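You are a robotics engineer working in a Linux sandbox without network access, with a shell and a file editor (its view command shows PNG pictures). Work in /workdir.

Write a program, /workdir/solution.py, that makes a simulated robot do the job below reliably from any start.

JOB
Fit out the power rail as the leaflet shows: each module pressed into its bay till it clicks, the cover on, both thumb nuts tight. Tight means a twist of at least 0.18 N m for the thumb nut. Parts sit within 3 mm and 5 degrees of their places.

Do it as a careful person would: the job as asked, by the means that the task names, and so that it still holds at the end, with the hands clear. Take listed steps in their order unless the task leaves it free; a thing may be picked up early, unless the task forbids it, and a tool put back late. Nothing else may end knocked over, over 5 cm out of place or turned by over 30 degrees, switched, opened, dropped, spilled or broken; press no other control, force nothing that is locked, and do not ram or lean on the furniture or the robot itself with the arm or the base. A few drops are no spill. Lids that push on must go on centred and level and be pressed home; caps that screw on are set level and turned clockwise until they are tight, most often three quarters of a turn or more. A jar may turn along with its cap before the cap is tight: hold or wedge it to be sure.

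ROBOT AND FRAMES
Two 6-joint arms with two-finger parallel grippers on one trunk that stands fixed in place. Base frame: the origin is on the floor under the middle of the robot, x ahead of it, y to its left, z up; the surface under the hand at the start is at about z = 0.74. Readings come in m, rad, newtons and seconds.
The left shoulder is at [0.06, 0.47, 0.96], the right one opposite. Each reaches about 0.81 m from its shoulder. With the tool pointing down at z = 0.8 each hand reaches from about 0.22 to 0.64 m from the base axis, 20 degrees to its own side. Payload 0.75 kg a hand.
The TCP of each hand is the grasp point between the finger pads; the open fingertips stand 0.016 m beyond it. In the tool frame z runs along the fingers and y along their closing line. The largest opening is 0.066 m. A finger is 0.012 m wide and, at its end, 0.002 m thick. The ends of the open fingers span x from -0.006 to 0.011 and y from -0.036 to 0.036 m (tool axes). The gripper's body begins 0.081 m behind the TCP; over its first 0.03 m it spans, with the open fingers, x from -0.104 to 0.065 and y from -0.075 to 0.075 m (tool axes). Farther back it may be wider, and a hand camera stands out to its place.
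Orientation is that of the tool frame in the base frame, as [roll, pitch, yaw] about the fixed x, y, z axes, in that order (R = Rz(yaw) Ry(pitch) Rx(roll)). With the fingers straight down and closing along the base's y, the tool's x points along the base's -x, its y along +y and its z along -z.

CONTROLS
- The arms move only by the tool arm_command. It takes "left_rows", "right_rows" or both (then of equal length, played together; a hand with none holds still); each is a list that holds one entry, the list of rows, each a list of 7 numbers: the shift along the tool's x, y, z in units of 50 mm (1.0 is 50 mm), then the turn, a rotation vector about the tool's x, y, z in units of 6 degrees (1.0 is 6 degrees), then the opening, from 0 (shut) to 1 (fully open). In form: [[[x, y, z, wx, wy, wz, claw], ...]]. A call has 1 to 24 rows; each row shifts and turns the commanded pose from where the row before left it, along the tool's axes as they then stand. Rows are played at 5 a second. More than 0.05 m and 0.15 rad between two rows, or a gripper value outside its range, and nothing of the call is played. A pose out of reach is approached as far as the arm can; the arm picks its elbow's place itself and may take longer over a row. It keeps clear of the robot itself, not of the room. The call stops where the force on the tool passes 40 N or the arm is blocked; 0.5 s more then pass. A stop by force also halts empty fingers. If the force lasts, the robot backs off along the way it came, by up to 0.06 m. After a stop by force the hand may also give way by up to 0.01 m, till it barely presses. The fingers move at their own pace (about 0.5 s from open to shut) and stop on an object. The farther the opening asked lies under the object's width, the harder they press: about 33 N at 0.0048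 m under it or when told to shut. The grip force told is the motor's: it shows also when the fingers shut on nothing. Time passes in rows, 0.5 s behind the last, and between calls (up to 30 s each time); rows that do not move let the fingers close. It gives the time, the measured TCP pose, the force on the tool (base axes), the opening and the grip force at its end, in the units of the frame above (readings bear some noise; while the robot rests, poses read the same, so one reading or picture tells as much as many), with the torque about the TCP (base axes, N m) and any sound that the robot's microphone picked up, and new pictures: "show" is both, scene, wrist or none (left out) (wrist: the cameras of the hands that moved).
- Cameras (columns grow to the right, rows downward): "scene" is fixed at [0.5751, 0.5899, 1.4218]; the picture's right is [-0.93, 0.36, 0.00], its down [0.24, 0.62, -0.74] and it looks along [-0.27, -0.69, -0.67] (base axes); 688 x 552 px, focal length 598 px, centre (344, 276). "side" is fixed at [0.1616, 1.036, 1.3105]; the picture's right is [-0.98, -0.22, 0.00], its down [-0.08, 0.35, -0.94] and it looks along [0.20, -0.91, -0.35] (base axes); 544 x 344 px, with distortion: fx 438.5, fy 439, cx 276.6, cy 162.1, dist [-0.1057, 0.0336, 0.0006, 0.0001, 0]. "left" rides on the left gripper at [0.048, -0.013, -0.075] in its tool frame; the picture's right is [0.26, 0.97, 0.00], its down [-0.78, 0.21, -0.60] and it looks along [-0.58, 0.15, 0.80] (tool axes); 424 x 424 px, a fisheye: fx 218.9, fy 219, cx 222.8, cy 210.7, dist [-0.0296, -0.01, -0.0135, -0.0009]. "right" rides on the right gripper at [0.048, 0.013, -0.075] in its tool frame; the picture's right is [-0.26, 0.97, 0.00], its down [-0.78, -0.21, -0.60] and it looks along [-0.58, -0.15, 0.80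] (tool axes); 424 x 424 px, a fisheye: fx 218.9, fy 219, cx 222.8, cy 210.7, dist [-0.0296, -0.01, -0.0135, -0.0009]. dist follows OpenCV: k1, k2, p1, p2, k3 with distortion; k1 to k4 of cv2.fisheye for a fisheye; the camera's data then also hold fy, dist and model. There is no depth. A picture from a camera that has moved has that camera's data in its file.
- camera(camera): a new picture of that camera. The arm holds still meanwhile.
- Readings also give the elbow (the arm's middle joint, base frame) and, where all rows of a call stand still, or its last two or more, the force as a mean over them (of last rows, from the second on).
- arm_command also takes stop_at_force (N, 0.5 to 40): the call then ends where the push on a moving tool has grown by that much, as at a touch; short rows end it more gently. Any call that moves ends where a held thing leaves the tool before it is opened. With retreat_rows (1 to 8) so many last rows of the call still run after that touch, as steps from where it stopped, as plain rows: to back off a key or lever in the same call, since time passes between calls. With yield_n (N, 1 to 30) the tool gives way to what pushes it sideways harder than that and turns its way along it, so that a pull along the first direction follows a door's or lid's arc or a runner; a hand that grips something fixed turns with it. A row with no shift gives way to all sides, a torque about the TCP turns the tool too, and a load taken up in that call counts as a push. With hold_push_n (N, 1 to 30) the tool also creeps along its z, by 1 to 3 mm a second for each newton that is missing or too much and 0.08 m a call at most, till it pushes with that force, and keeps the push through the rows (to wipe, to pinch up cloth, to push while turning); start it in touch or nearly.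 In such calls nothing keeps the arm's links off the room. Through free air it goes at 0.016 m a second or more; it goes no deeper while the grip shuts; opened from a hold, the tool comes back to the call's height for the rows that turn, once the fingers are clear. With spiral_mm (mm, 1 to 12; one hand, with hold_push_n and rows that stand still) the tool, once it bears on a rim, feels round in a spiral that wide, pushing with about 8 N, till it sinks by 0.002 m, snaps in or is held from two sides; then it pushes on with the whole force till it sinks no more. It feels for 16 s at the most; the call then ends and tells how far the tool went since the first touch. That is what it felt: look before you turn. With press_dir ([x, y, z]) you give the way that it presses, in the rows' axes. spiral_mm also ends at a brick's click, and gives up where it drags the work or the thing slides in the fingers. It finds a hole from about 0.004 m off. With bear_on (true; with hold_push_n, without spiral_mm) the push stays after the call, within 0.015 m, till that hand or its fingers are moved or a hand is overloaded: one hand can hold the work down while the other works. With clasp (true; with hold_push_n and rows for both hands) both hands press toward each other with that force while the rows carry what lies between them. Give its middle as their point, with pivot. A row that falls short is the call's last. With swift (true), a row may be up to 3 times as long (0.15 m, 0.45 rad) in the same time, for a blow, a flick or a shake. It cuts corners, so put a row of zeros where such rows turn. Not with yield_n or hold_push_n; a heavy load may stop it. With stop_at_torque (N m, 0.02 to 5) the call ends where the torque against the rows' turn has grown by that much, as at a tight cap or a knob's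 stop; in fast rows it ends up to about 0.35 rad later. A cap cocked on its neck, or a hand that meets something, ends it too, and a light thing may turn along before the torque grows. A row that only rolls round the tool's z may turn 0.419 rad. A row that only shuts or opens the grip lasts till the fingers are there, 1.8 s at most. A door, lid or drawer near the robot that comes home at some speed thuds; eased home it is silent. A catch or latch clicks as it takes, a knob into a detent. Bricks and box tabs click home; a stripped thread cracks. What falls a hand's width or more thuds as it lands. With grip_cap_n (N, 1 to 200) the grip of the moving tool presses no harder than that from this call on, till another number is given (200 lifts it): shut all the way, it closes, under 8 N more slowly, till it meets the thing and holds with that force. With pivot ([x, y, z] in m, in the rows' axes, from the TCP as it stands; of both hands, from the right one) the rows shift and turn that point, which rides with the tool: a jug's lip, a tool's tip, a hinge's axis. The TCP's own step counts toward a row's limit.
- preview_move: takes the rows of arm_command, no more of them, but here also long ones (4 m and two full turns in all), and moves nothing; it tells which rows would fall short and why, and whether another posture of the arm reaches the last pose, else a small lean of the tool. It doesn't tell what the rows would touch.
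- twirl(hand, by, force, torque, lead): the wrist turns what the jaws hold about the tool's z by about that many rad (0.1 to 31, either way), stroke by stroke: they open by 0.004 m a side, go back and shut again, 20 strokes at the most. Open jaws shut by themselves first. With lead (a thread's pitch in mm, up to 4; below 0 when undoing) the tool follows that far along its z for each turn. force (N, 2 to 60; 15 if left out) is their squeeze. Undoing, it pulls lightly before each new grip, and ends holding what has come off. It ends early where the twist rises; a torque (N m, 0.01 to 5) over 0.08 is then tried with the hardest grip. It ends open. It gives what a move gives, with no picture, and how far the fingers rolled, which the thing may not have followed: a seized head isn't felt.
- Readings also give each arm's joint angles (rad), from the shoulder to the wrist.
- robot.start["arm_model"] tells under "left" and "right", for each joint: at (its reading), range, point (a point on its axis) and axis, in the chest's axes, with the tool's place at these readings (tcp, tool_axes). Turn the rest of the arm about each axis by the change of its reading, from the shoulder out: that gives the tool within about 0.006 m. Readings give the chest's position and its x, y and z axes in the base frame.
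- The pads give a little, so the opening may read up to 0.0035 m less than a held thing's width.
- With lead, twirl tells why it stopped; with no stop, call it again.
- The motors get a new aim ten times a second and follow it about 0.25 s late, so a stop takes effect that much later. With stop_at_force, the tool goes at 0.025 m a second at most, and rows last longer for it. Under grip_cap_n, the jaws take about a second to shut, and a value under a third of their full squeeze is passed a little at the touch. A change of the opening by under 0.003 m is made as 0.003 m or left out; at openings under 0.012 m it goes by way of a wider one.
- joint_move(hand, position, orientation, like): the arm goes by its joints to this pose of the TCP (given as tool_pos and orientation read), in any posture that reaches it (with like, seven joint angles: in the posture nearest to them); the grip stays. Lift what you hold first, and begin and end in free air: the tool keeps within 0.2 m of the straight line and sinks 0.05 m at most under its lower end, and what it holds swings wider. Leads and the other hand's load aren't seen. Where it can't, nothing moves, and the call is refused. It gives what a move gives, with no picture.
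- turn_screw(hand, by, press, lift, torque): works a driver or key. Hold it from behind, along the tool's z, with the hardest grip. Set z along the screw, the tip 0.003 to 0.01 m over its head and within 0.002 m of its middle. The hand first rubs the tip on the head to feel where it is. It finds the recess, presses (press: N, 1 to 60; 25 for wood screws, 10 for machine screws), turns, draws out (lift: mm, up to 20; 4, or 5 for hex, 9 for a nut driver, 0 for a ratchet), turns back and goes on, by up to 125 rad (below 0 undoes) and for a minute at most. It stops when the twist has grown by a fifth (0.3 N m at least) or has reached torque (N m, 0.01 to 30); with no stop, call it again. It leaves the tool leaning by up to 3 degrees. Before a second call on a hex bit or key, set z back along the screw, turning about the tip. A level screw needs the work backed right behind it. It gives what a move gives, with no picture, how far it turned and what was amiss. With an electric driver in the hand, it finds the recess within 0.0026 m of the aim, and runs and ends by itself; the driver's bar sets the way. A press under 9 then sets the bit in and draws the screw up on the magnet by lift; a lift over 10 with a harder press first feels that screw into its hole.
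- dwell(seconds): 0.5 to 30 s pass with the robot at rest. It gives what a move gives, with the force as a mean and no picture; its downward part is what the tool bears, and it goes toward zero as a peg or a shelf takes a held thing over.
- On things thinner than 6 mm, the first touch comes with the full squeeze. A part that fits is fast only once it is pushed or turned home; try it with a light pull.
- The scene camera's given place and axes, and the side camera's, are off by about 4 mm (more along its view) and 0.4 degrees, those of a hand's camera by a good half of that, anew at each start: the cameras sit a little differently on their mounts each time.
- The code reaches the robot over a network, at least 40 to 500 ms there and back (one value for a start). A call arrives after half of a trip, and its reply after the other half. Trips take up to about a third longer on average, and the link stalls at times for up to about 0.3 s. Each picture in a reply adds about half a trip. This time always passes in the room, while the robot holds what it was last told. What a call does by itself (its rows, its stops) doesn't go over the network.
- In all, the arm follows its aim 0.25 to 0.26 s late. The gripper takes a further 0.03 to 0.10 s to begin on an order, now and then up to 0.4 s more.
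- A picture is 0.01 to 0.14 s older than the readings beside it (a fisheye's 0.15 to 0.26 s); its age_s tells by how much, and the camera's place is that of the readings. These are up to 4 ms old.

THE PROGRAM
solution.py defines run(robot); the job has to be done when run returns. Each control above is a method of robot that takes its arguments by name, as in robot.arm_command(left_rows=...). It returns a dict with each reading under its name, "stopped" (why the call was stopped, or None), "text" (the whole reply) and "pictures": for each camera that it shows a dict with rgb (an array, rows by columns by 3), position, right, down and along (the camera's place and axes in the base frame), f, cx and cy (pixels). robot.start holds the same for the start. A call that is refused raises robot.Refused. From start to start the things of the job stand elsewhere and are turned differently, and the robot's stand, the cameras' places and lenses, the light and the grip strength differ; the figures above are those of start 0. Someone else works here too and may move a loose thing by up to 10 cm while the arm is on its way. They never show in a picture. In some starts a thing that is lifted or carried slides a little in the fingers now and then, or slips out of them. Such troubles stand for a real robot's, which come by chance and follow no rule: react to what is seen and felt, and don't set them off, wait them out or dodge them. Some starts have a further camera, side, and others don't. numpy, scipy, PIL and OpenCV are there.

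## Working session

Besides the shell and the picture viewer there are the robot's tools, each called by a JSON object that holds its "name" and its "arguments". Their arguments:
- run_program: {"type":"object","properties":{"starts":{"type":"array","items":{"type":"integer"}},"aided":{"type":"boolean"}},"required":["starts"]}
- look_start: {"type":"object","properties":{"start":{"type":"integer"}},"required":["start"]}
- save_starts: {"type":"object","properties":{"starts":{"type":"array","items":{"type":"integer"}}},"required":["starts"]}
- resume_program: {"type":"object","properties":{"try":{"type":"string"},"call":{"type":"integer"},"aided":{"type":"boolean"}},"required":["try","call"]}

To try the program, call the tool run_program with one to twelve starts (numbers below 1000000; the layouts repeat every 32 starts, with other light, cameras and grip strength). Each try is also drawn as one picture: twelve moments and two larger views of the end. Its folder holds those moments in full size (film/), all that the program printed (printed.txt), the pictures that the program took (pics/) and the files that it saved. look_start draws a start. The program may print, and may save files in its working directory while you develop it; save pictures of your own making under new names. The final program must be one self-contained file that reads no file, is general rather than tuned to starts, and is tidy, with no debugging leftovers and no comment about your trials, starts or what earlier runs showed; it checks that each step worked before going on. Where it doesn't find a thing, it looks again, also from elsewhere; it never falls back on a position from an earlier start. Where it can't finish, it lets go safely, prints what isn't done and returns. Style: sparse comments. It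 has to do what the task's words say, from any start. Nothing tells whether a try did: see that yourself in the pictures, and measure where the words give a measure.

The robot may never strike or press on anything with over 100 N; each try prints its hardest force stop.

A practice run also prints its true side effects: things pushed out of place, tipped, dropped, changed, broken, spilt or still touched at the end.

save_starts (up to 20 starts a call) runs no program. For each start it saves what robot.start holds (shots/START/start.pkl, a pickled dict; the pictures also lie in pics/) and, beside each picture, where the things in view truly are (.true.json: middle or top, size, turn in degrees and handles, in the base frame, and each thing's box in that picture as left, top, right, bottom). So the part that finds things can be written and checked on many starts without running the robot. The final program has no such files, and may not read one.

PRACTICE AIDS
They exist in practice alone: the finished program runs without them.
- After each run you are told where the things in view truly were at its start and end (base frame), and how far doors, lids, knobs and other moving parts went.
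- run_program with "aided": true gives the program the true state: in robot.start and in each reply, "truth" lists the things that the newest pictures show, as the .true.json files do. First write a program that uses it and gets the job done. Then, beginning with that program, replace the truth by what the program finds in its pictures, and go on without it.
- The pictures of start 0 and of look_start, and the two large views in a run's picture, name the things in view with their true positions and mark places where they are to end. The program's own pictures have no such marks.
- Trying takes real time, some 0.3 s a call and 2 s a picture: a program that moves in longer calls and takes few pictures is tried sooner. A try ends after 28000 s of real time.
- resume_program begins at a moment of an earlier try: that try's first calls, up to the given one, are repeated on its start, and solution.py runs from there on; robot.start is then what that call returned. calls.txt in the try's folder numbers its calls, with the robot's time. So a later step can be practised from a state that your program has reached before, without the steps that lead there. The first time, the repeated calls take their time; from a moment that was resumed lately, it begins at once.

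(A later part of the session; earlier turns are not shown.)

```bash
cd /workdir; cat src/50_arm.py src/60_terrain.py src/65_sight.py
```

```text
# ---------------------------------------------------------------- moving an arm

class Arm:
    """One arm. The poses it takes and tells are true ones: the errors of its readings are taken out."""

    STRETCH = 0.597
    STIFFNESS = np.array([500, 265, 300, 100, 100, 40])
    STILL = np.array([0.5, 0.5, 0.8, 2.5, 2.0, 3.0]) * 1e-3

    def __init__(self, robot, side):
        self.robot, self.side = robot, side
        self.outward = 1 if side == "left" else -1
        self.chain = Chain(robot.start, side)
        self.reply = robot.start
        self.command = self.reading()
        self.claw = min(self.gap / WIDEST, 1.0)
        self.errors = np.zeros(6)
        self.told_mount = inv(self.command) @ Picture(robot.start["pictures"][side]).T
        self.mount = self.told_mount
        # How far each joint rests from its aim after moving up and after moving down its range.
        self.lag = np.array([[-2.5, -6, -8, -4, 1, -3], [2.5, 36, 2, 3, 8, 4]]) * 1e-3
        self.load = self.grip = None

    def reading(self):
        axes = Rotation.from_euler("xyz", self.reply[self.side + "_orientation"]).as_matrix()
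        return pose(self.reply[self.side + "_tool_pos"], axes)

    @property
    def T(self):
        return self.chain.forward(self.chain.inverse(self.reading()) + self.errors)

    @property
    def gap(self):
        return self.reply[self.side + "_finger_gap"]

    @property
    def force(self):
        return np.array(self.reply.get(self.side + "_mean force", self.reply[self.side + "_contact_force"]))

    def angles(self, T):
        return self.chain.inverse(T) - self.errors

    def strain(self, T):
        """Zero for a comfortable pose, infinite for one that is out of reach."""
        q = self.angles(T)
        stretch = norm(self.chain.wrist(T))
        margin = np.minimum(q - self.chain.limits[0], self.chain.limits[1] - q).min(-1)
        ahead = self.chain.wrist(T)[..., 0]
        possible = (stretch < self.STRETCH - 0.004) & (stretch > 0.2) & (margin > 0.04) & (q[..., 4] > 0.3) & (ahead > 0.1)
        effort = (np.maximum(stretch - 0.56, 0) / 0.04) ** 2 + np.maximum(0.6 - q[..., 4], 0) + np.maximum(0.25 - margin, 0)
        return np.where(possible, effort, np.inf)

    def within_reach(self, T):
        wrist = self.chain.wrist(T)
        spare = np.sqrt(np.maximum(self.STRETCH ** 2 - wrist[..., 2] ** 2, 0)) - norm(wrist[..., :2])
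        return shifted(T, unit(wrist * [1, 1, 0]) * np.minimum(spare, 0)[..., None])

    def lag_scale(self, T):
        """The shoulder's friction grows with the arm's overhang."""
        scale = np.ones((2, 6))
        scale[1, 1] = norm((place(T) - self.chain.shoulder)[:2]) / 0.6
        return scale

    def send(self, aims, rest=1, **options):
        """Plays commanded poses as they are. Tells whether the call ran to its end."""
        rows = []
        for aim in aims:
            distance, angle = apart(aim, self.command)
            count = max(1, math.ceil(distance / 0.048), math.ceil(angle / 0.145))
            for point in between(self.command, aim, np.arange(1, count + 1) / count):
                step = inv(self.command) @ point
                rows.append([*(place(step) / 0.05).tolist(), *(rotvec(step) / (6 * DEG)).tolist(), self.claw])
                self.command = point
        rows += [[0.0] * 6 + [self.claw]] * rest
        self.heard = ""
        for first in range(0, len(rows), 24):
            self.reply = self.robot.arm_command(**{self.side + "_rows": [rows[first:first + 24]]}, **options)
            self.heard += self.reply["text"]
            if self.reply["stopped"]:
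                self.command = self.reading()
                return False
        return True

    def follow(self, path, free=True, **options):
        """Goes through true poses, aiming past each by the joints' friction."""
        q, aim = self.chain.inverse(self.reading()), self.chain.inverse(self.command)
        began, falling, aims = q, np.zeros(6, int), []
        for T in self.within_reach(np.reshape(path, (-1, 4, 4))):
            goal = self.angles(T)
            moves = np.abs(goal - q) > self.STILL
            falling = np.where(moves, goal < q, falling)
            aim = np.where(moves, goal - np.choose(falling, self.lag * self.lag_scale(T)), aim)
            q = np.where(moves, goal, q)
            aims.append(self.chain.forward(aim))
        if not self.send(aims, **options):
            return False
        if free:
            scale = self.lag_scale(self.T)
            rests = self.chain.inverse(self.reading()) - aim
            surprise = (rests - np.choose(falling, self.lag * scale)) * (np.abs(q - began) > 2 * self.STILL)
            if np.abs(surprise).max() > 0.045:
                self.command = self.chain.forward(aim + surprise)
            else:
                joints = falling, np.arange(6)
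                self.lag[joints] += 0.5 * surprise / scale[joints]
        return True

    def line(self, A, B, step=12 * MM):
        distance, angle = apart(A, B)
        count = max(1, math.ceil(distance / step), math.ceil(angle / 0.12))
        return between(A, B, np.arange(1, count + 1) / count)

    def sweep(self, A, B):
        """From A to B by the joints, never lower than the straight line."""
        a, b = self.chain.inverse(A), self.chain.inverse(B)
        count = max(1, math.ceil(np.abs(b - a).max() / 0.12), math.ceil(apart(A, B)[0] / 0.035))
        shares = np.arange(1, count + 1) / count
        path = self.chain.forward(a + np.outer(shares, b - a))
        path[:, 2, 3] = np.maximum(path[:, 2, 3], A[2, 3] + shares * (B[2, 3] - A[2, 3]))
        return self.within_reach(path)

    def go(self, T, step=12 * MM, **options):
        return self.follow(self.line(self.T, T, step), **options)

    def settle(self, T, tolerance=0.7 * MM, tries=3):
        """Corrects the last millimetres. The wrist moves in jerks, so it is left alone where it can be."""
        for _ in range(tries):
            miss = offset(T, self.T)
            if norm(miss[3:]) > 0.6 * DEG:
                self.go(T)
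            elif norm(miss[:3]) > tolerance:
                q = self.chain.inverse(self.T)
                q[:3] += np.linalg.solve(self.chain.jacobian(q)[:3, :3], miss[:3])
                self.follow(self.chain.forward(q))

    def push(self, force, point):
        """Aims past the present pose so that the joints' springs exert this force at a point of the tool."""
        q = self.chain.inverse(self.reading())
        torques = self.chain.jacobian(q).T @ np.concatenate([force, np.cross(self.T[:3, :3] @ point, force)])
        aim = q + torques / self.STIFFNESS - np.choose(np.int_(torques < 0), self.lag * self.lag_scale(self.T))
        return self.send(self.line(self.command, self.chain.forward(aim), 6 * MM), rest=2)

    def open(self, gap):
        self.claw = float(np.clip(gap / WIDEST, 0, 1))
        self.send([], rest=3)

    def shoot(self):
        """A new picture, with its true place and with the fingers masked."""
        picture = Picture(self.robot.camera(camera=self.side)["pictures"][self.side])
        picture.angles = self.chain.inverse(picture.T @ inv(self.told_mount))
        picture.tool = self.chain.forward(picture.angles + self.errors)
        picture.T = picture.tool @ self.mount
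        for solid in both_fingers(BLADE, self.gap) + both_fingers(KNUCKLE, self.gap):
            picture.blank(apply(picture.tool, solid))
        picture.mask[370:] = 0
        return picture

    def find_mount(self):
        """Finds where the camera really sits from where it sees the open fingers."""
        picture = Picture(self.robot.camera(camera=self.side)["pictures"][self.side])
        picture.T = self.told_mount
        guesses = nudged(np.eye(4), random.normal(size=(1500, 6)) * leeway(2.5, 0.15))
        fit = search([picture], finger_shape(self.gap), guesses, leeway(1, 0.05), finalists=3)
        if fit.score > 0.5:
            self.mount = inv(fit.T) @ self.told_mount


# ---------------------------------------------------------------- things and the room between them

class Thing:
    """Its seat is its pose on the rail, once it is there."""

    def __init__(self, name, shape, T):
        self.name, self.shape, self.T, self.seat = name, shape, T, None


class Terrain:
    """A height map of the table with what stands on it."""

    CELL = 2 * MM
    CORNER = np.array([0.0, -0.8])
    SIZE = (500, 800)

    def __init__(self, board, leaflet, things):
        cells = np.stack(np.meshgrid(*(np.arange(n) for n in self.SIZE), [0], indexing="ij"), -1)[:, :, 0]
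        points = cells * self.CELL + [*self.CORNER, 0]
        along, back, _ = np.moveaxis(apply(inv(board), points), -1, 0)
        height = np.where(back < -0.175, -0.02, 0.01 * ((np.abs(along) < 0.31) & (np.abs(back) < 0.105)))
        height = np.where(np.abs(along) > 0.385, np.where(np.abs(along) > 0.45, 0.12, 0.03), height)
        along, back, _ = np.moveaxis(apply(inv(level(leaflet)), points), -1, 0)
        height = np.where((np.abs(along) < 0.218) & (back > -0.008), np.minimum(0.026 + 1.75 * back, 0.28), height)
        self.height = np.float32(board[2, 3] - 0.01 + height)
        for thing in things:
            for solid in thing.shape.solids():
                corners = apply(thing.T, solid)
                patch = np.zeros(self.SIZE, np.uint8)
                cv2.fillConvexPoly(patch, cv2.convexHull(self.cells(corners)[:, ::-1]), 1)
                self.height = np.maximum(self.height, patch * np.float32(corners[:, 2].max()))
        self.grown = {}

    def cells(self, points):
        cells = np.round((points[..., :2] - self.CORNER) / self.CELL).astype(np.int32)
        return np.clip(cells, 0, np.array(self.SIZE, np.int32) - 1)

    def top(self, points, margin):
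        """The highest level within the margin of each point; with a margin below zero, the lowest."""
        radius = round(margin / self.CELL)
        if radius not in self.grown:
            disc = cv2.getStructuringElement(cv2.MORPH_ELLIPSE, (2 * abs(radius) + 1,) * 2)
            self.grown[radius] = (cv2.dilate if radius > 0 else cv2.erode)(self.height, disc)
        cells = self.cells(points)
        return self.grown[radius][cells[..., 0], cells[..., 1]]

    def headroom(self, points, margin):
        return (points[..., 2] - self.top(points, margin)).min(-1)

    def clears(self, tools, gap, aside=0.0, above=0.0):
        """Whether the hand at each pose stays clear, with so much more to spare sideways and below."""
        blades = np.vstack(both_fingers(BLADE, gap))
        body = np.vstack(both_fingers(KNUCKLE, gap) + BODY)
        return ((self.headroom(apply(tools, blades), 2 * MM + aside) > 1.5 * MM + above)
                & (self.headroom(apply(tools, body), 6 * MM + aside) > 4 * MM + above))

    def open_between(self, eyes, target, keep_off):
        along = np.linspace(0, 1, 30)[:, None]
        near = target + unit(eyes - target) * keep_off
        return self.headroom(near[:, None] + along * (eyes - near)[:, None], 2 * MM) > 0


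# ---------------------------------------------------------------- finding things

class Part(Thing):
    """A loose part. Modules carry a tally of the evidence that their rib is on the side they are thought to have it."""

    TINTS = {"red": (1, -1, 0), "blue": (-1, 0, 1), "white": (0, 0, 1), "nut": (0, 1, -1)}

    def __init__(self, kind):
        super().__init__("thumb nut" if kind == "nut" else kind + " module", MODULES.get(kind, NUT), None)
        self.kind = kind
        self.width = (26 if kind == "nut" else 45) * MM
        self.middle = Z * (10 if kind == "nut" else 23) * MM
        self.rib = 0.0
        self.opening = self.width + 11 * MM

    @property
    def centre(self):
        return apply(self.T, self.middle)

    def poses(self, centres, axes):
        return pose(centres - axes @ self.middle, axes)

    def update(self, T):
        """Takes a new pose; of those that look alike, the one nearest to the old."""
        turns = T @ pose(axes=spin(Z, np.arange(0, 360, 2 if self.kind == "nut" else 180) * DEG))
        angles = apart(turns, self.T)[1]
        if angles.min() > 25 * DEG:
            self.rib = 0.0
        self.T = turns[angles.argmin()]

    def weigh_rib(self, picture, others):
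        """Adds what a picture tells of the rib's side, and turns the part's frame round if that is the other one."""
        if self.kind != "nut":
            self.rib += rib_sign(picture, self.T, others) - rib_sign(picture, self.T @ HALF_TURN, others)
            if self.rib < 0:
                self.T, self.rib = self.T @ HALF_TURN, -self.rib


def rib_sign(picture, T, others):
    """Above zero where the back face shows a rib, below zero where it is plain."""
    eye = apply(inv(T), place(picture.T)) - np.array([0, 22.5, 11]) * MM
    marks = []
    for x in (0, -11 * MM, 11 * MM):
        at = T @ pose(X * x)
        edges = picture.visible(RIB, at, others)
        if len(edges) < 20 or eye[1] < 0.3 * norm(eye):
            return 0.0
        marks.append(picture.steps(*picture.trace(edges, at), edges[:, 3], 1.0)[1].mean())
    note("   rib", np.array(marks), norm(eye) * 1e3, unit(eye))  # DEV
    return np.clip((marks[0] - min(marks[1:]) - 0.08) / 0.06, -1, 2) * eye[1] / norm(eye) * (0.15 / norm(eye)) ** 2


FACES = rot(np.array([0 * X, X, -X, Y, -Y, 2 * X]) * math.pi / 2)
QUARTERS = spin(Z, np.arange(4) * math.pi / 2)
HALF_TURN = pose(axes=QUARTERS[2])


def tint_peaks(pictures, part, board, height, terrain, others):
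    """Free places at this height whose colour stands out like the part's, the clearest first."""
    cell = 4 * MM
    grid = np.stack(np.meshgrid(np.arange(-0.46, 0.46, cell), np.arange(-0.2, 0.24, cell), [0.0]), -1)[:, :, 0]
    points = apply(board, grid) * [1, 1, 0] + Z * height
    free = terrain.top(points, 0.25 * part.width) < height + 15 * MM
    size = part.width / cell
    layers = []
    for picture in pictures:
        tint = sample(np.log(picture.rgb + 10) @ np.float32(Part.TINTS[part.kind]), picture.project(points))
        shown = picture.shows(points) & (norm(points - place(picture.T)) < 0.42)
        for other in others:
            shown &= ~other.shape.hides(apply(inv(other.T), points), apply(inv(other.T), place(picture.T)), MM)
        if shown.any():
            tint = np.uint8(np.clip((tint - np.median(tint[shown])) * 60 + 128, 0, 255))
            around = cv2.medianBlur(np.where(shown, tint, np.uint8(128)), 2 * int(1.1 * size) + 1)
            layers.append(np.where(shown, (tint.astype(np.float32) - around) / 60, np.nan))
    seen = np.isfinite(layers).sum(0)
    response = np.nansum(np.clip(layers, -0.2, 0.7), 0) / (seen + 0.5)
    response = cv2.GaussianBlur(np.float32(response), (0, 0), 0.25 * size)
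    crest = (response >= cv2.dilate(response, np.ones((2 * int(0.5 * size) + 1,) * 2))) & (response > 0.04) & free
    return points[crest][np.argsort(-response[crest])]


def tint_contrast(pictures, part, T):
    """How much the part's colour stands out where it is thought to be."""
    ring = spin(Z, np.arange(16) * math.pi / 8)[..., 0] * part.width
    centre, contrasts = apply(T, part.middle), []
    for picture in pictures:
        across = np.cross(ring, unit(centre - place(picture.T)))
        inner, outer = centre + 0.35 * across, centre + 1.3 * part.width * unit(across)
        tint = np.log(picture.rgb + 10) @ np.float32(Part.TINTS[part.kind])
        inner, outer = (sample(tint, picture.project(p))[picture.shows(p)] for p in (inner, outer))
        if len(inner) > 5 and len(outer) > 3:
            contrasts.append(np.percentile(inner, 70) - np.median(outer))
    return np.median(contrasts) if contrasts else 0.0


def best_face(pictures, part, fit, others):
    """Tries the poses that look much like the fitted one."""
    turns = (QUARTERS[:2, None] @ FACES).reshape(-1, 3, 3) if part.kind != "nut" else FACES[[0, 5]]
    rivals = part.poses(apply(fit.T, part.middle), fit.T[:3, :3] @ turns.swapaxes(1, 2))
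    rivals = np.concatenate([rivals, part.poses(apply(fit.T, part.middle), fit.T[:3, :3] @ turns)])
    fits = [refine(pictures, part.shape, T, leeway(4, 8), others, (4, 3, 2, 1.5)) for T in rivals]
    return max(fits, key=lambda fit: fit.score + 0.03 * fit.T[2, 2])


def find_pose(pictures, part, centre, others):
    """The pose of a part whose middle is within about a centimetre of the given place."""
    count = 5000
    faces = FACES[np.maximum(random.integers(-6, 6, count), 0)]
    axes = rot(random.normal(size=(count, 3)) * [0.17, 0.17, 0]) @ spin(Z, random.uniform(0, 2 * math.pi, count)) @ faces
    guesses = part.poses(centre + random.normal(size=(count, 3)) * 0.13 * part.width, axes)
    fit = search(pictures, part.shape, guesses, leeway(1.5, 4 if part.kind != "nut" else 8), others)
    return best_face(pictures, part, fit, others)
```

```bash
cd /workdir; cat src/70_bench.py src/75_plan.py
```

```text
# ---------------------------------------------------------------- the bench

class Bench:
    """The two arms and what they know of the table."""

    def __init__(self, robot):
        self.arms = [Arm(robot, side) for side in ("left", "right")]
        self.rail = self.cover = self.leaflet = self.board = None
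        self.parts = []

    def things(self, *without):
        held = [arm.load for arm in self.arms]
        return [thing for thing in (self.rail, self.cover, self.leaflet, *self.parts)
                if thing.T is not None and thing not in without and thing not in held]

    def terrain(self, *without):
        return Terrain(self.board, self.leaflet.T, self.things(*without))

    def move_rail(self, T):
        self.rail.T = level(T)
        for thing in (self.cover, *self.parts):
            if thing.seat is not None:
                thing.T = self.rail.T @ thing.seat

    def travel(self, arm, goal):
        """Goes to a pose over everything, as low as is safe."""
        terrain, here, goal = self.terrain(), arm.T, arm.within_reach(goal)
        gap = max(arm.gap, arm.claw * WIDEST)
        for lift in np.arange(0, 0.3, 0.012):
            height = min(here[2, 3], goal[2, 3]) + lift
            up, over = (arm.within_reach(shifted(T, Z * max(height - T[2, 3], 0))) for T in (here, goal))
            path = arm.sweep(up, over)
            check = np.concatenate([[up], path, nudged(path[:-1], offset(path[1:], path[:-1]) / 2)])
            clear = terrain.clears(check, gap, 12 * MM, 12 * MM).all()
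            if clear and arm.load:
                corners = apply(check @ arm.grip, np.vstack(arm.load.shape.solids()))
                clear = terrain.headroom(corners, 20 * MM).min() > 14 * MM
            if clear:
                break
        else:
            raise Trouble(f"the {arm.side} hand has no clear way")
        rise = [*arm.line(here, up, 25 * MM), up] if apart(here, up)[0] > MM else []
        sink = [over, *arm.line(over, goal, 18 * MM)] if apart(over, goal)[0] > MM else []
        if not arm.follow([*rise, *path, *sink]):
            raise Trouble(f"the {arm.side} hand was stopped on its way")

    def park(self, arm):
        rest = pose([0.30, 0.40 * arm.outward, 0.97], tool_axes(0, 0))
        if apart(arm.T, rest)[0] > 0.03:
            self.travel(arm, rest)

    def take_turn(self, arm):
        """Gets the other arm out of the way."""
        self.park(self.other(arm))

    def other(self, arm):
        return self.arms[arm is self.arms[0]]

    def vantage(self, arm, target, distance, heading, lean, without=()):
        """A pose that shows the target from about this distance and way, or None."""
        headings, leans, distances = np.meshgrid(np.arange(-180, 180, 10) * DEG, np.arange(-20, 66, 7.5) * DEG,
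                                                 distance * np.array([1, 1.25, 1.6]))
        headings, leans, distances = headings.ravel(), leans.ravel(), distances.ravel()
        axes = tool_axes(headings, leans)
        eyes = target - axes @ unit(Z - 0.12 * X) * distances[:, None]
        tools = pose(eyes - axes @ place(arm.mount), axes)
        terrain = self.terrain()
        cost = (0.3 * arm.strain(tools) + 1 - np.cos(headings - heading) + 2 * (leans - lean) ** 2
                + 0.5 * (distances / distance - 1))
        cost[~terrain.clears(tools, WIDEST, 12 * MM, 15 * MM)] = np.inf
        cost[~self.terrain(*without).open_between(eyes, target, 15 * MM)] = np.inf
        return tools[cost.argmin()] if np.isfinite(cost.min()) else None

    # ------------------------------------------------------------ the first look round

    def first_sight(self, arm):
        """Finds the kit in a picture, with the arm's errors still unknown."""
        for y, lean in ((0.17, 30), (0.2, 42), (0.14, 18)):
            arm.follow(arm.sweep(arm.T, pose([0.36, y * arm.outward, 0.99], tool_axes(0, lean * DEG))))
            picture = arm.shoot()
            count = 30000
            kits = pose(random.normal(size=(count, 3)) * [0.06, 0.075, 0.003] + [0.56, -0.03, BOARD_TOP],
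                        spin(Z, random.normal(size=count) * 0.06 - math.pi / 2))
            if self.rail:
                kits = nudged(self.rail.T, random.normal(size=(count, 6)) * [0.02, 0.02, 0.003, 0, 0, 0.03])
            tools = arm.chain.forward(picture.angles + random.normal(size=(count, 6)) * [0.6, 0.6, 1, 2.5, 2, 2.5] * DEG)
            fit = search([picture], KIT, picture.tool @ inv(tools) @ kits, leeway(3, 1), spreads=(6, 4, 3, 2), finalists=10)
            if fit.score > 0.45 and fit.count > 200:
                return picture, fit
        raise Trouble("the rail is not in sight")

    def calibrate(self, sights):
        """Finds the joints' errors and the kit's place that explain all sights of the kit."""
        arm, picture, fit = sights[0]
        kit = shifted(level(fit.T), Z * (BOARD_TOP - fit.T[2, 3]))
        slack = np.concatenate([[0.1, 0.1, 2 * MM, 0.002, 0.002, 0.3]] + [leeway(1e3 * 2.5 * DEG, 2.5)] * 2)
        weights = []
        for _, picture, fit in sights:
            spread = np.linalg.inv(fit.info + 1e-3 * np.eye(6)) + np.diag(leeway(0.7, 0.2) ** 2)
            weights.append(np.linalg.cholesky(np.linalg.inv(spread)).T)

        def misfit(x):
            errors = dict(zip(self.arms, x[6:].reshape(2, 6)))
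            rows = [x / slack]
            for (arm, picture, fit), weight in zip(sights, weights):
                camera = arm.chain.forward(picture.angles + errors[arm]) @ arm.mount
                rows.append(weight @ offset(picture.T @ inv(camera) @ nudged(kit, x[:6]), fit.T))
            return np.concatenate(rows)

        x = least_squares(misfit, np.zeros(18), x_scale=slack, loss="soft_l1", f_scale=2).x
        for arm, errors in zip(self.arms, x[6:].reshape(2, 6)):
            arm.errors = errors
        kit = nudged(kit, x[:6])
        self.rail, self.board = Thing("rail", RAIL, kit), kit @ pose(BOARD_AT)
        self.cover = Thing("cover", COVER, kit @ pose(COVER_AT))

    def find_leaflet(self, sights):
        """Where it is not seen, it is taken to stand right behind the board."""
        for _, picture, fit in sights:
            picture.T, fit.T = self.rail.T @ inv(fit.T) @ picture.T, self.rail.T
        count = 4000
        guesses = self.board @ pose(random.uniform(-1, 1, (count, 3)) * [0.13, 0.06, 0] + [0, 0.17, -0.002],
                                    spin(Z, random.uniform(-0.25, 0.25, count)))
        fit = search([sight[1] for sight in sights[:2]], LEAFLET, guesses, leeway((5, 5, 1), (0.5, 0.2, 1)))
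        self.leaflet = Thing("leaflet", LEAFLET, fit.T if fit.score > 0.3 else self.board @ pose(0.115 * Y))

    def survey(self):
        sights = []
        for arm in self.arms:
            arm.open(WIDEST)
            arm.find_mount()
        for arm in self.arms:
            sights.append((arm, *self.first_sight(arm)))
            self.calibrate(sights)
        self.find_leaflet(sights)
        for arm in self.arms[::-1]:
            self.take_turn(arm)
            for along, back, distance, heading, lean in ((0.08, 0.03, 0.2, 0, 35), (0.22, 0.03, 0.25, -70, 20),
                                                         (0.25, -0.05, 0.25, -20, 0), (0.25, 0.06, 0.25, 35, 25)):
                target = apply(self.board, [-arm.outward * along, back, 0.05])
                view = self.vantage(arm, target, distance, arm.outward * heading * DEG, lean * DEG, [self.rail])
                if view is None:
                    continue
                self.travel(arm, view)
                picture = arm.shoot()
                fit = self.find_kit(picture, KIT, 2.0 / sum(sight[0] is arm for sight in sights))
                if fit.score > 0.5:
                    sights.append((arm, picture, fit))
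                    self.calibrate(sights)
        self.find_leaflet(sights)
        pictures = [picture for _, picture, _ in sights]
        self.parts = [Part(kind) for kind in ("red", "blue", "white", "white", "nut", "nut")]
        for part in self.parts:
            self.discover(part, pictures)

    def find_kit(self, picture, shape, doubt):
        """Fits the rail, or more of the kit, to a picture from a camera that may be so many degrees off."""
        errors = nudged(picture.tool, random.normal(size=(3000, 6)) * leeway(1.5 * doubt, doubt))
        return search([picture], shape, errors @ inv(picture.tool) @ self.rail.T, leeway(1.5, 0.6), finalists=4)

    def discover(self, part, pictures, heights=(0.0,)):
        """Looks for a part anywhere in the pictures. Tells whether it was found."""
        others, terrain, found = self.things(part), self.terrain(part), []
        for height in heights:
            for centre in tint_peaks(pictures, part, self.board, BOARD_TOP + part.middle[2] + height, terrain, others)[:4]:
                near = sorted((p for p in pictures if p.shows(centre)), key=lambda p: norm(place(p.T) - centre))[:3]
                fit = find_pose(near, part, centre, others)
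                contrast = tint_contrast(near, part, fit.T)
                note(part.name, "candidate", centre * 1e3, len(near), fit.score, fit.count, contrast, show(fit.T, part))  # DEV
                if fit.score > 0.33 and contrast > 0.08 and terrain.headroom(apply(fit.T, [part.middle]), 0) > -12 * MM:
                    found.append((fit.score + 0.4 * min(contrast, 0.9), fit.T))
                    if found[-1][0] > 0.75:
                        break
            if found:
                part.T, part.rib = max(found, key=lambda pair: pair[0])[1], 0.0
                for picture in pictures:
                    part.weigh_rib(picture, others)
                return True
        return False


# ---------------------------------------------------------------- choosing grasps

def grasps(part):
    """Poses of the tool in the part's frame, and what each costs."""
    if part.kind == "nut":
        leans = np.arange(-172.5, 181, 7.5) * DEG
        axes = tool_axes(0 * leans, leans)
        return pose(np.outer(9 + 1.5 * np.cos(leans), Z * MM) - axes @ NIP, axes), 0.3 * np.sin(leans) ** 2
    quarters, leans = (v.ravel() for v in np.meshgrid(range(4), np.arange(-170, 181, 10) * DEG))
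    across = quarters % 2 == 0
    quarters, leans, across = (v[~across | (np.abs(leans) < 71 * DEG)] for v in (quarters, leans, across))
    axes = tool_axes(quarters * math.pi / 2, leans)
    return pose(np.outer(32 + 1.5 * across, Z * MM) - axes @ PAD, axes), 0.3 * np.sin(leans) ** 2


def alike(part, T):
    """All poses that look like the given one."""
    turns = np.arange(0, 360, 10 if part.kind == "nut" else 360) * DEG
    return T[..., None, :, :] @ pose(axes=spin(Z, turns))


def bother(arm, terrain, tools, gap):
    """What it costs to have the hand at each pose; infinite where it cannot be there."""
    cost = np.full(tools.shape[:-2], np.inf)
    fine = (tools[..., 2, 2] < -0.25) & (np.abs(tools[..., 2, 1]) < 0.45) & (norm(arm.chain.wrist(tools)) < arm.STRETCH)
    cost[fine] = arm.strain(tools[fine]) + 3 * tools[fine][:, 2, 1] ** 2
    for aside, above, penalty in ((0, 0, np.inf), (4 * MM, MM, 0.8), (10 * MM, MM, 0.2)):
        fine = np.isfinite(cost)
        cost[fine] += np.where(terrain.clears(tools[fine], gap, aside, above), 0, penalty)
    return cost


class Plan:
    """The cheapest way for a part to its goal. It may be put down and taken anew, also by the other hand."""

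    REGRASP = 3.0

    def __init__(self, bench, part, goal):
        self.bench, self.part, self.goals = bench, part, alike(part, goal)
        self.terrain = bench.terrain(part)
        self.grasps, self.price = grasps(part)
        self.rests, self.groups, self.risk = self.resting_poses()
        arrive = np.array([self.arrival(arm, self.grasps).min(0) for arm in bench.arms])
        self.holding, self.lying = arrive, np.full(len(self.risk), np.inf)
        if len(self.rests):
            costs = np.array([self.access(arm, self.rests, self.grasps) for arm in bench.arms])
            costs = np.minimum.reduceat(costs, np.unique(self.groups, return_index=True)[1], 1)
            for _ in range(4):
                self.lying = (costs + (self.holding + self.price)[:, None]).min((0, 2)) + self.risk + self.REGRASP
                self.holding = np.minimum(arrive, (costs + self.lying[:, None]).min(1))

    def resting_poses(self):
        """Poses on free, flat spots, in groups that look alike, and how risky each group is."""
        part, board, terrain = self.part, self.bench.board, self.terrain
        spots = apply(board, [[x * MM, y * MM, 0] for x in range(-260, 261, 40) for y in (-141, -65, -35, 1, 35, 65)])
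        spots[:, 2] = terrain.top(spots, -0.55 * part.width)
        yaws = board[:3, :3] @ spin(Z, np.arange(0, 360, 15) * DEG)
        ways = [(axes, 0.0) for axes in (yaws[:1] if part.kind == "nut" else yaws)]
        if part.T[2, 2] < -0.5:
            ways += [(yaw @ face, 1.0) for yaw in yaws[::2] for face in (FACES[1:2] if part.kind == "nut" else FACES[[1, 3, 4]])]
        rests, groups, risks = [], [], []
        for axes, way_risk in ways:
            outline = part.shape.edges[:, 0] @ axes.T
            poses = part.poses(spots * [1, 1, 0], axes)
            poses[:, 2, 3] = spots[:, 2] - outline[:, 2].min()
            tight, near = (terrain.top(place(poses)[:, None] + outline, margin).max(1) > spots[:, 2] + MM
                           for margin in (4 * MM, 14 * MM))
            risk = way_risk + 0.5 * near + 0.3 * (spots[:, 2] < BOARD_TOP - 5 * MM)
            for k in np.flatnonzero(~tight & (spots[:, 2] > BOARD_TOP - 20 * MM)):
                variants = alike(part, poses[k])[::18 if way_risk else 1]
                rests += list(variants)
                groups += [len(risks)] * len(variants)
                risks.append(risk[k])
        return np.array(rests), np.array(groups), np.array(risks)

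    def access(self, arm, poses, tools):
        return bother(arm, self.terrain, poses[:, None] @ tools, self.part.opening)

    def arrival(self, arm, tools):
        return bother(arm, self.terrain, self.goals[:, None] @ tools, self.part.width + 2 * MM)

    def first_grasp(self):
        """The arm that is to take the part where it lies, and its tool's pose."""
        poses = alike(self.part, self.part.T)
        costs = np.array([self.access(arm, poses, self.grasps) for arm in self.bench.arms]) + (self.holding + self.price)[:, None]
        if not np.isfinite(costs.min()):
            raise Trouble(f"no hand can take the {self.part.name}")
        hand, variant, grasp = np.unravel_index(costs.argmin(), costs.shape)
        note("plan", self.part.name, self.bench.arms[hand].side, costs.min(), "lean", 180 - tilt(self.grasps[grasp]) / DEG, "closing", self.grasps[grasp][:3, 1], "rests", len(self.rests))  # DEV
        return self.bench.arms[hand], poses[variant] @ self.grasps[grasp]

    def next_pose(self, arm):
        """Where the held part goes next, and whether that is its goal."""
        tool = inv(arm.grip)[None]
        arrive = self.arrival(arm, tool)[:, 0]
        detour = self.access(arm, self.rests, tool)[:, 0] + self.lying[self.groups]
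        note("next", arrive.min(), detour.min())  # DEV
        if np.isfinite(arrive.min()) and arrive.min() <= detour.min():
            return self.goals[arrive.argmin()], True
        if not np.isfinite(detour.min()):
            detour = self.access(arm, self.rests, tool)[:, 0] + self.risk[self.groups]
        return self.rests[detour.argmin()], False
```

```bash
cd /workdir; cat src/80_handle.py src/85_job.py; cat dev.py devnote.py exp/m3.py ed.py
```

```text
# ---------------------------------------------------------------- handling parts

def at_rest(part, T):
    """A part that lies nearly flat on a face lies quite flat."""
    up = T[2, :3]
    if part.kind == "nut" and abs(up[2]) < 0.15:
        flat = unit(up * [1, 1, 0])
    else:
        flat = np.round(up) * (np.abs(up).max() > math.cos((9 if part.kind == "nut" else 5) * DEG))
    return turned(T, T[:3, :3] @ np.cross(flat, up), apply(T, part.middle))


def squared(part, grip):
    """The jaws centre a part and set it square to themselves."""
    closing = grip[1, :3]
    square = unit(closing * [1, 1, 0]) if part.kind == "nut" else np.round(closing)
    grip = turned(grip, grip[:3, :3] @ np.cross(square, closing), apply(grip, part.middle))
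    return shifted(grip, -Y * apply(grip, part.middle)[1])


class Handler(Bench):
    """Takes parts, carries them and puts them down."""

    def look_closely(self, part):
        """Finds the part's pose, and the side of its rib, from near by."""
        if part.T is None:
            return self.seek(part)
        arm = min(self.arms, key=lambda arm: norm(part.centre - arm.chain.shoulder))
        self.take_turn(arm)
        toward = part.centre - arm.chain.shoulder
        heading = math.atan2(toward[1], toward[0])
        if part.kind != "nut":
            normal = part.T[:3, 1] * np.sign(part.T[:3, 1] @ toward)
            heading = math.atan2(normal[1], normal[0])
        view = self.vantage(arm, part.centre, 0.135 + 0.4 * part.width, heading, 30 * DEG, [part])
        if view is None:
            return
        self.travel(arm, view)
        if not self.sight(arm, part, arm.shoot(), True):
            self.seek(part)

    def sight(self, arm, part, picture, afresh=False):
        """Takes the part's pose from a picture. Tells whether it is there, about where it was."""
        others = self.things(part)
        fit = refit(picture, part.shape, part.T, leeway(3, 3), others)
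        if afresh or fit.score < 0.55:
            fit = max(fit, find_pose([picture], part, part.centre, others), key=lambda fit: fit.score + 0.02 * fit.T[2, 2])
        contrast = tint_contrast([picture], part, fit.T)
        note("sight", part.name, fit.score, fit.count, "contrast", contrast, show(fit.T, part), "moved", (apply(fit.T, part.middle) - part.centre) * 1e3)  # DEV
        keep(picture, part, fit, others, "sight")  # DEV
        if fit.score < 0.42 or contrast < 0.03:
            return False
        part.update(at_rest(part, fit.T))
        part.weigh_rib(picture, others)
        note("   rib now", part.rib, show(part.T, part))  # DEV
        return True

    def seek(self, part):
        raise Trouble(f"the {part.name} is not in sight")

    def pick(self, arm, part, tool):
        """Tells whether the part was taken; if not, it lies otherwise than was thought."""
        self.take_turn(arm)
        arm.open(part.opening)
        planned = part.T
        closing = tool[:3, 1]
        back = unit(Z - closing * closing[2])
        self.travel(arm, shifted(tool, back * (0.45 * part.width + 22 * MM)))
        if not self.sight(arm, part, arm.shoot()):
            self.seek(part)
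            return False
        distance, angle = apart(part.T, planned)
        tool = part.T @ inv(planned) @ tool
        if distance > 8 * MM or angle > 10 * DEG or norm(arm.chain.wrist(tool)) > arm.STRETCH:
            return False
        arm.go(shifted(tool, back * (0.45 * part.width + 10 * MM)))
        if not arm.go(tool, 8 * MM):
            raise Trouble(f"the {arm.side} hand met something at the {part.name}")
        arm.settle(tool, MM, 2)
        note("at grasp", offset(arm.T, tool) * U, arm.force)  # DEV
        arm.open(0)
        note("gap", arm.gap * 1e3, offset(arm.T, tool) * U, arm.force)  # DEV
        if abs(arm.gap - part.width + 1.5 * MM) > 3 * MM:
            arm.open(part.opening)
            arm.go(shifted(tool, back * 40 * MM))
            raise Trouble(f"the {part.name} was missed")
        arm.load, arm.grip = part, squared(part, inv(arm.T) @ part.T)
        arm.go(shifted(arm.T, Z * 30 * MM))
        self.check_grip(arm, arm.shoot())
        return True

    def check_grip(self, arm, picture):
        """Finds how the part sits in the fingers."""
        part, view, grip = arm.load, picture.taken_from(arm.mount), squared(arm.load, arm.grip)
        fit = refit(view, part.shape, grip, leeway((1.5, 0.5, 1.5), (0.4, 0.8, 0.4)))
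        slid = refit(view, part.shape, grip, leeway((4, 0.5, 4), (0.4, 7, 0.4)))
        note("grip", fit.score, slid.score, fit.count, offset(fit.T, arm.grip) * U, offset(slid.T, fit.T) * U, "gap", arm.gap * 1e3)  # DEV
        fit = slid if slid.score > fit.score + 0.04 else fit
        keep(picture, part, Fit(picture.tool @ fit.T, fit.score), (), "grip")  # DEV
        if fit.score < 0.4:
            raise Trouble(f"the {part.name} is not in the hand")
        part.T = picture.tool @ fit.T
        part.weigh_rib(picture, ())
        arm.grip = inv(picture.tool) @ part.T

    def let_go(self, arm, gap):
        part = arm.load
        part.T, arm.load = arm.T @ arm.grip, None
        arm.open(gap)
        arm.go(shifted(arm.T, Z * 35 * MM))

    def put_down(self, arm, T):
        part, tool = arm.load, T @ inv(arm.grip)
        self.travel(arm, shifted(tool, Z * 10 * MM))
        arm.go(shifted(tool, -Z * 1.5 * MM), 4 * MM, free=False)
        note("put down", show(T, part), offset(arm.T, tool) * U, arm.force)  # DEV
        self.let_go(arm, part.opening)
        part.T = T

    def fetch(self, part, goal):
        """Takes the part in a way that suits its goal. Returns the arm and the goal's pose for that grip."""
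        self.look_closely(part)
        for _ in range(10):
            plan = Plan(self, part, goal)
            arm, tool = plan.first_grasp()
            if self.pick(arm, part, tool):
                T, arrives = plan.next_pose(arm)
                if arrives:
                    return arm, T
                self.put_down(arm, T)
        raise Trouble(f"the {part.name} cannot be taken in the right way")


# ---------------------------------------------------------------- the job

class Fitter(Handler):
    def find_rail(self, picture, arm=None):
        """The rail's pose as this picture shows it."""
        others = self.things(self.rail)
        if arm and arm.load:
            others.append(Thing("", arm.load.shape, picture.tool @ arm.grip))
        fit = refit(picture, RAIL, self.rail.T, leeway(2.5, (0.3, 0.3, 0.8)), others)
        note("rail", fit.score, fit.count, offset(fit.T, self.rail.T) * U)  # DEV
        keep(picture, self.rail, fit, others, "rail")  # DEV
        if fit.score < 0.45:
            raise Trouble("the rail is not where it was")
        self.move_rail(fit.T)
        return fit.T

    def measure(self, arm):
        """The rail's pose and the held part's place in the hand, from one picture."""
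        picture = arm.shoot()
        self.check_grip(arm, picture)
        return self.find_rail(picture, arm)

    def slot_in(self, arm, mouth):
        """Dips the module's near front corner into the bay and slides it into the bay's corner, where the rest follows."""
        lead = np.array([-arm.outward, -1.0, 0.0])

        def tool(forward, height, slant, twist=0.0):
            slanted = turned(np.eye(4), (np.cross(Z, lead) * slant + Z * twist) * DEG, lead * 22.5 * MM)
            return mouth @ shifted(slanted, (lead * forward + Z * height) * MM) @ inv(arm.grip)

        def depth():
            return -(inv(mouth) @ arm.T @ arm.grip)[2, 3]

        arm.go(tool(-2.5, 4, 4.5), 5 * MM)
        arm.settle(tool(-2.5, 4, 4.5), MM, 2)
        note("   start", offset(arm.T, tool(-2.5, 4, 4.5)) * U)  # DEV
        for marks in ([(-2.5, -3.5, 4.5), (2.5, -5, 4.5), (1.5, -8, 3.5)], [(1.5, -8, 3.5, 1.5), (1.5, -8, 3.5, -1.5), (1.5, -8, 3.5)]):
            marks = [arm.T] + [tool(*mark) for mark in marks]
            arm.follow(np.concatenate([arm.line(a, b, 1.5 * MM) for a, b in zip(marks, marks[1:])]), free=False)
            note("   step", offset(inv(mouth) @ arm.T @ arm.grip, np.eye(4)) * U, arm.force)  # DEV
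            if depth() > 1.5 * MM:
                break
        arm.go(tool(0, -min(11, depth() / MM + 7), 0), 1.5 * MM, free=False)
        if depth() > 4.5 * MM:
            arm.go(tool(0, -11, 0), 1.5 * MM, free=False)
        note("   end", offset(inv(mouth) @ arm.T @ arm.grip, np.eye(4)) * U, arm.force)  # DEV
        return depth() > 6 * MM

    def insert(self, part, bay):
        """Leaves the module standing in its bay."""
        mouth = pose(np.array([bay, 0, RIM]) * MM)
        arm, _ = self.fetch(part, self.rail.T @ mouth)
        self.travel(arm, self.rail.T @ shifted(mouth, Z * 10 * MM) @ inv(arm.grip))
        for _ in range(5):
            rail = self.measure(arm)
            distance, angle = apart(rail @ mouth, arm.T @ arm.grip)
            if distance > 25 * MM or angle > 15 * DEG:
                raise Trouble(f"the {part.name} is not held as it was")
            if self.slot_in(arm, rail @ mouth):
                self.let_go(arm, part.width + 4 * MM)
                part.seat = shifted(mouth, -Z * 10 * MM)
                part.T = self.rail.T @ part.seat
                return
            arm.go(shifted(arm.T, Z * 6 * MM), 3 * MM, free=False)
            arm.go(rail @ shifted(mouth, Z * 8 * MM) @ inv(arm.grip), 3 * MM)
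        raise Trouble(f"the {part.name} does not go into its bay")

    def fingertips_on(self, point, gap, headings, without=()):
        """The arm and its pose that put the fingertips on a point best."""
        headings, leans = (v.ravel() for v in np.meshgrid(headings, np.arange(-45, 70, 5) * DEG))
        axes = self.rail.T[:3, :3] @ tool_axes(headings, leans)
        corners = TIP + np.outer(np.sign(leans), X * 5.25 * MM)
        tools = pose(point - (axes @ corners[..., None])[..., 0], axes)
        terrain = self.terrain(*without)
        costs = np.array([bother(arm, terrain, shifted(tools, Z * 4 * MM), gap) + leans ** 2 + 0.2 * (leans < 0)
                          + 10 * np.maximum(arm.angles(tools)[:, 1] - 1.0, 0) + 0.3 * (norm(place(arm.T) - point) > 0.15)
                          for arm in self.arms])
        if not np.isfinite(costs.min()):
            raise Trouble("no hand can press there")
        hand, best = np.unravel_index(costs.argmin(), costs.shape)
        note("fingertips", self.arms[hand].side, costs.min(), headings[best] / DEG, leans[best] / DEG)  # DEV
        return self.arms[hand], tools[best], corners[best]

    def height_in_bay(self, arm, part):
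        """How far the module stands above its bay's floor."""
        picture = arm.shoot()
        rail = self.find_rail(picture)
        home = pose(place(part.seat) * [1, 0, 0] + Z * FLOOR * MM)
        fit = refit(picture, part.shape, rail @ shifted(home, Z * 6 * MM), leeway((0.8, 0.8, 8), (1.2, 1.2, 0.6)), self.things(part))
        miss = offset(inv(rail) @ fit.T, home)
        note("in bay", fit.score, fit.count, miss * U)  # DEV
        keep(picture, part, fit, self.things(part), "bay")  # DEV
        if fit.score < 0.4:
            raise Trouble(f"the {part.name} is not in its bay")
        part.seat = shifted(home, Z * max(miss[2], 0))
        part.T = self.rail.T @ part.seat
        return miss[2]

    def press_home(self, part):
        gap = 28 * MM
        headings = np.arange(70, 111, 10) if part.kind == "red" else np.arange(0, 180, 10)
        top = Z * MODULE_TOP * MM
        arm, tool, corner = self.fingertips_on(apply(part.T, top), gap, headings * DEG)
        on_top = inv(part.T) @ tool
        self.take_turn(arm)
        self.travel(arm, shifted(tool, Z * 12 * MM))
        arm.open(gap)
        self.height_in_bay(arm, part)
        arm.go(shifted(part.T @ on_top, Z * 4 * MM), 5 * MM)
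        arm.go(shifted(part.T @ on_top, -Z * MM), 2 * MM, free=False)
        for force in (5, 10, 15, 20, 25, 30):
            arm.push(-Z * force, corner)
            note("push", force, offset(arm.T, part.T @ on_top) * U, arm.force)  # DEV
        arm.go(shifted(arm.T, Z * 2 * MM), free=False)
        arm.go(shifted(part.T @ on_top, Z * 15 * MM))
        return self.height_in_bay(arm, part) < 1.2 * MM


# ---- development harness
import pickle, time, traceback, os, sys
np.set_printoptions(precision=2, suppress=True, linewidth=200)
U = np.array([1e3] * 3 + [1 / DEG] * 3)
exec(open('/workdir/devnote.py').read())
class Recorder:
    def __init__(s, robot):
        s.robot, s.start, s.Refused, s.log, s.t = robot, robot.start, robot.Refused, [], time.time()
        s.log.append(('start', {}, s.slim(robot.start))); s.inside = s.base = 0
    def slim(s, r):
        r = dict(r)
        r['pictures'] = {k: {**p, 'rgb': cv2.imencode('.png', np.asarray(p['rgb']))[1]} for k, p in r.get('pictures', {}).items() if k in ('left', 'right')}
        return r
    def __getattr__(s, name):
        if name.startswith('__'): raise AttributeError(name)
        def call(**kw):
            t = time.time(); r = getattr(s.robot, name)(**kw); s.inside += time.time() - t
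            s.log.append((name, kw, s.slim(r)))
            if r.get('stopped'): note('  STOP', r['stopped'][:200])
            for l in r.get('text', '').split('\n'):
                if not l.startswith(('left', 'right', 'clock', 'chest')) and l.strip() and name != 'camera' and l not in str(r.get('stopped')): note('  TEXT', l[:200])
            return r
        return call
def checkpoint(b, label):
    d = dict(call=len(REC.log) - 1 + REC.base, start={k: v for k, v in REC.start.items() if k != 'pictures'}, pics=REC.log[0][2]['pictures'], board=b.board,
             things=[{k: v for k, v in vars(t).items() if k != 'shape'} for t in (b.rail, b.cover, b.leaflet, *b.parts)],
             arms=[{**{k: v for k, v in vars(a).items() if k not in ('robot', 'chain', 'load', 'reply')}, 'reply': {k: v for k, v in a.reply.items() if k != 'pictures'},
                    'load': a.load and [b.cover, *b.parts].index(a.load) + 1} for a in b.arms])
    pickle.dump(d, open(f'ck_{label}.pkl', 'wb')); note('CHECKPOINT', label)
def restore(cls, robot, file):
    d = pickle.load(open('/workdir/runs/' + file, 'rb'))
    robot.start = {**d['start'], 'pictures': {k: {**p, 'rgb': cv2.imdecode(p['rgb'], 1)} for k, p in d['pics'].items()}}; robot.base = d['call']
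    robot.log[0] = ('start', {}, robot.slim(robot.start))
    b = cls(robot); b.board = d['board']
    things = [Thing('', RAIL, None), Thing('', COVER, None), Thing('', LEAFLET, None)] + [Part(t['kind']) for t in d['things'][3:]]
    for t, v in zip(things, d['things']): vars(t).update(v)
    b.rail, b.cover, b.leaflet, *b.parts = things
    for a, v in zip(b.arms, d['arms']): vars(a).update(v); a.load = v['load'] and [b.cover, *b.parts][v['load'] - 1]
    return b
_run = run
def run(robot):
    global REC, TRACE
    REC = Recorder(robot); TRACE = open('trace.txt', 'w')
    try: _run(REC)
    except Exception: print(traceback.format_exc()[-900:]); note(traceback.format_exc())
    print('calls', len(REC.log) - 1, 'pictures', sum(e[0] == 'camera' for e in REC.log), 'real', round(time.time() - REC.t), 'in calls', round(REC.inside), 'cpu', round(time.process_time()), 'clock', [e[2]['clock'] for e in REC.log if 'clock' in e[2]][-1])
    pickle.dump(REC.log, open('log.pkl', 'wb')); pickle.dump(KEPT, open('kept.pkl', 'wb'))
def fmt(a):
    if isinstance(a, (float, np.floating)): return f'{a:.2f}'
    if isinstance(a, np.ndarray): return '[' + ' '.join(f'{v:.2f}' if abs(v) < 10 else f'{v:.1f}' for v in a.ravel()) + ']'
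    return str(a)
TRACE = None
def note(*a):
    line = ' '.join(map(fmt, a))
    if TRACE: TRACE.write(f'{len(REC.log) - 1 + REC.base:4d} {line}\n'); TRACE.flush()
    else: print(line)
def show(T, part=None):
    c = apply(T, part.middle) if part else place(T)
    return f'({c[0]*1e3:.1f} {c[1]*1e3:.1f} {c[2]*1e3:.1f} tilt {tilt(T)/DEG:.1f} yaw {math.atan2(T[1,0],T[0,0])/DEG:.1f})'
KEPT = []
def keep(picture, part, fit, others, tag):
    if TRACE: KEPT.append(dict(call=len(REC.log) - 1, tag=tag, kind=getattr(part, 'kind', part.name), T=fit.T, score=fit.score, cam=picture.T, tool=picture.tool, mask=cv2.imencode('.png', picture.mask)[1],
        others=[(getattr(o, 'kind', o.name), o.T) for o in others]))
def run(robot):
    b = Fitter(robot)
    b.survey()
    checkpoint(b, 'survey')
    for k, bay in enumerate(BAYS):
        part = min((p for p in b.parts if p.kind == ORDER[k] and p.seat is None), key=lambda p: norm(p.centre - apply(b.rail.T, X * bay * MM)))
        b.insert(part, bay)
        checkpoint(b, f'in{k}')
        print(part.name, b.press_home(part))
    checkpoint(b, 'modules')
def sub(f,*pairs):
    f=f if '/' in f else 'src/'+f
    s=open(f).read()
    for a,b in pairs:
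        assert a in s,(f,a[:60]); s=s.replace(a,b)
    open(f,'w').write(s)
def cut(f,a,b,new):
    f=f if '/' in f else 'src/'+f
    s=open(f).read(); i=s.index(a); j=s.index(b,i+1) if b else len(s)
    open(f,'w').write(s[:i]+new+s[j:])
```

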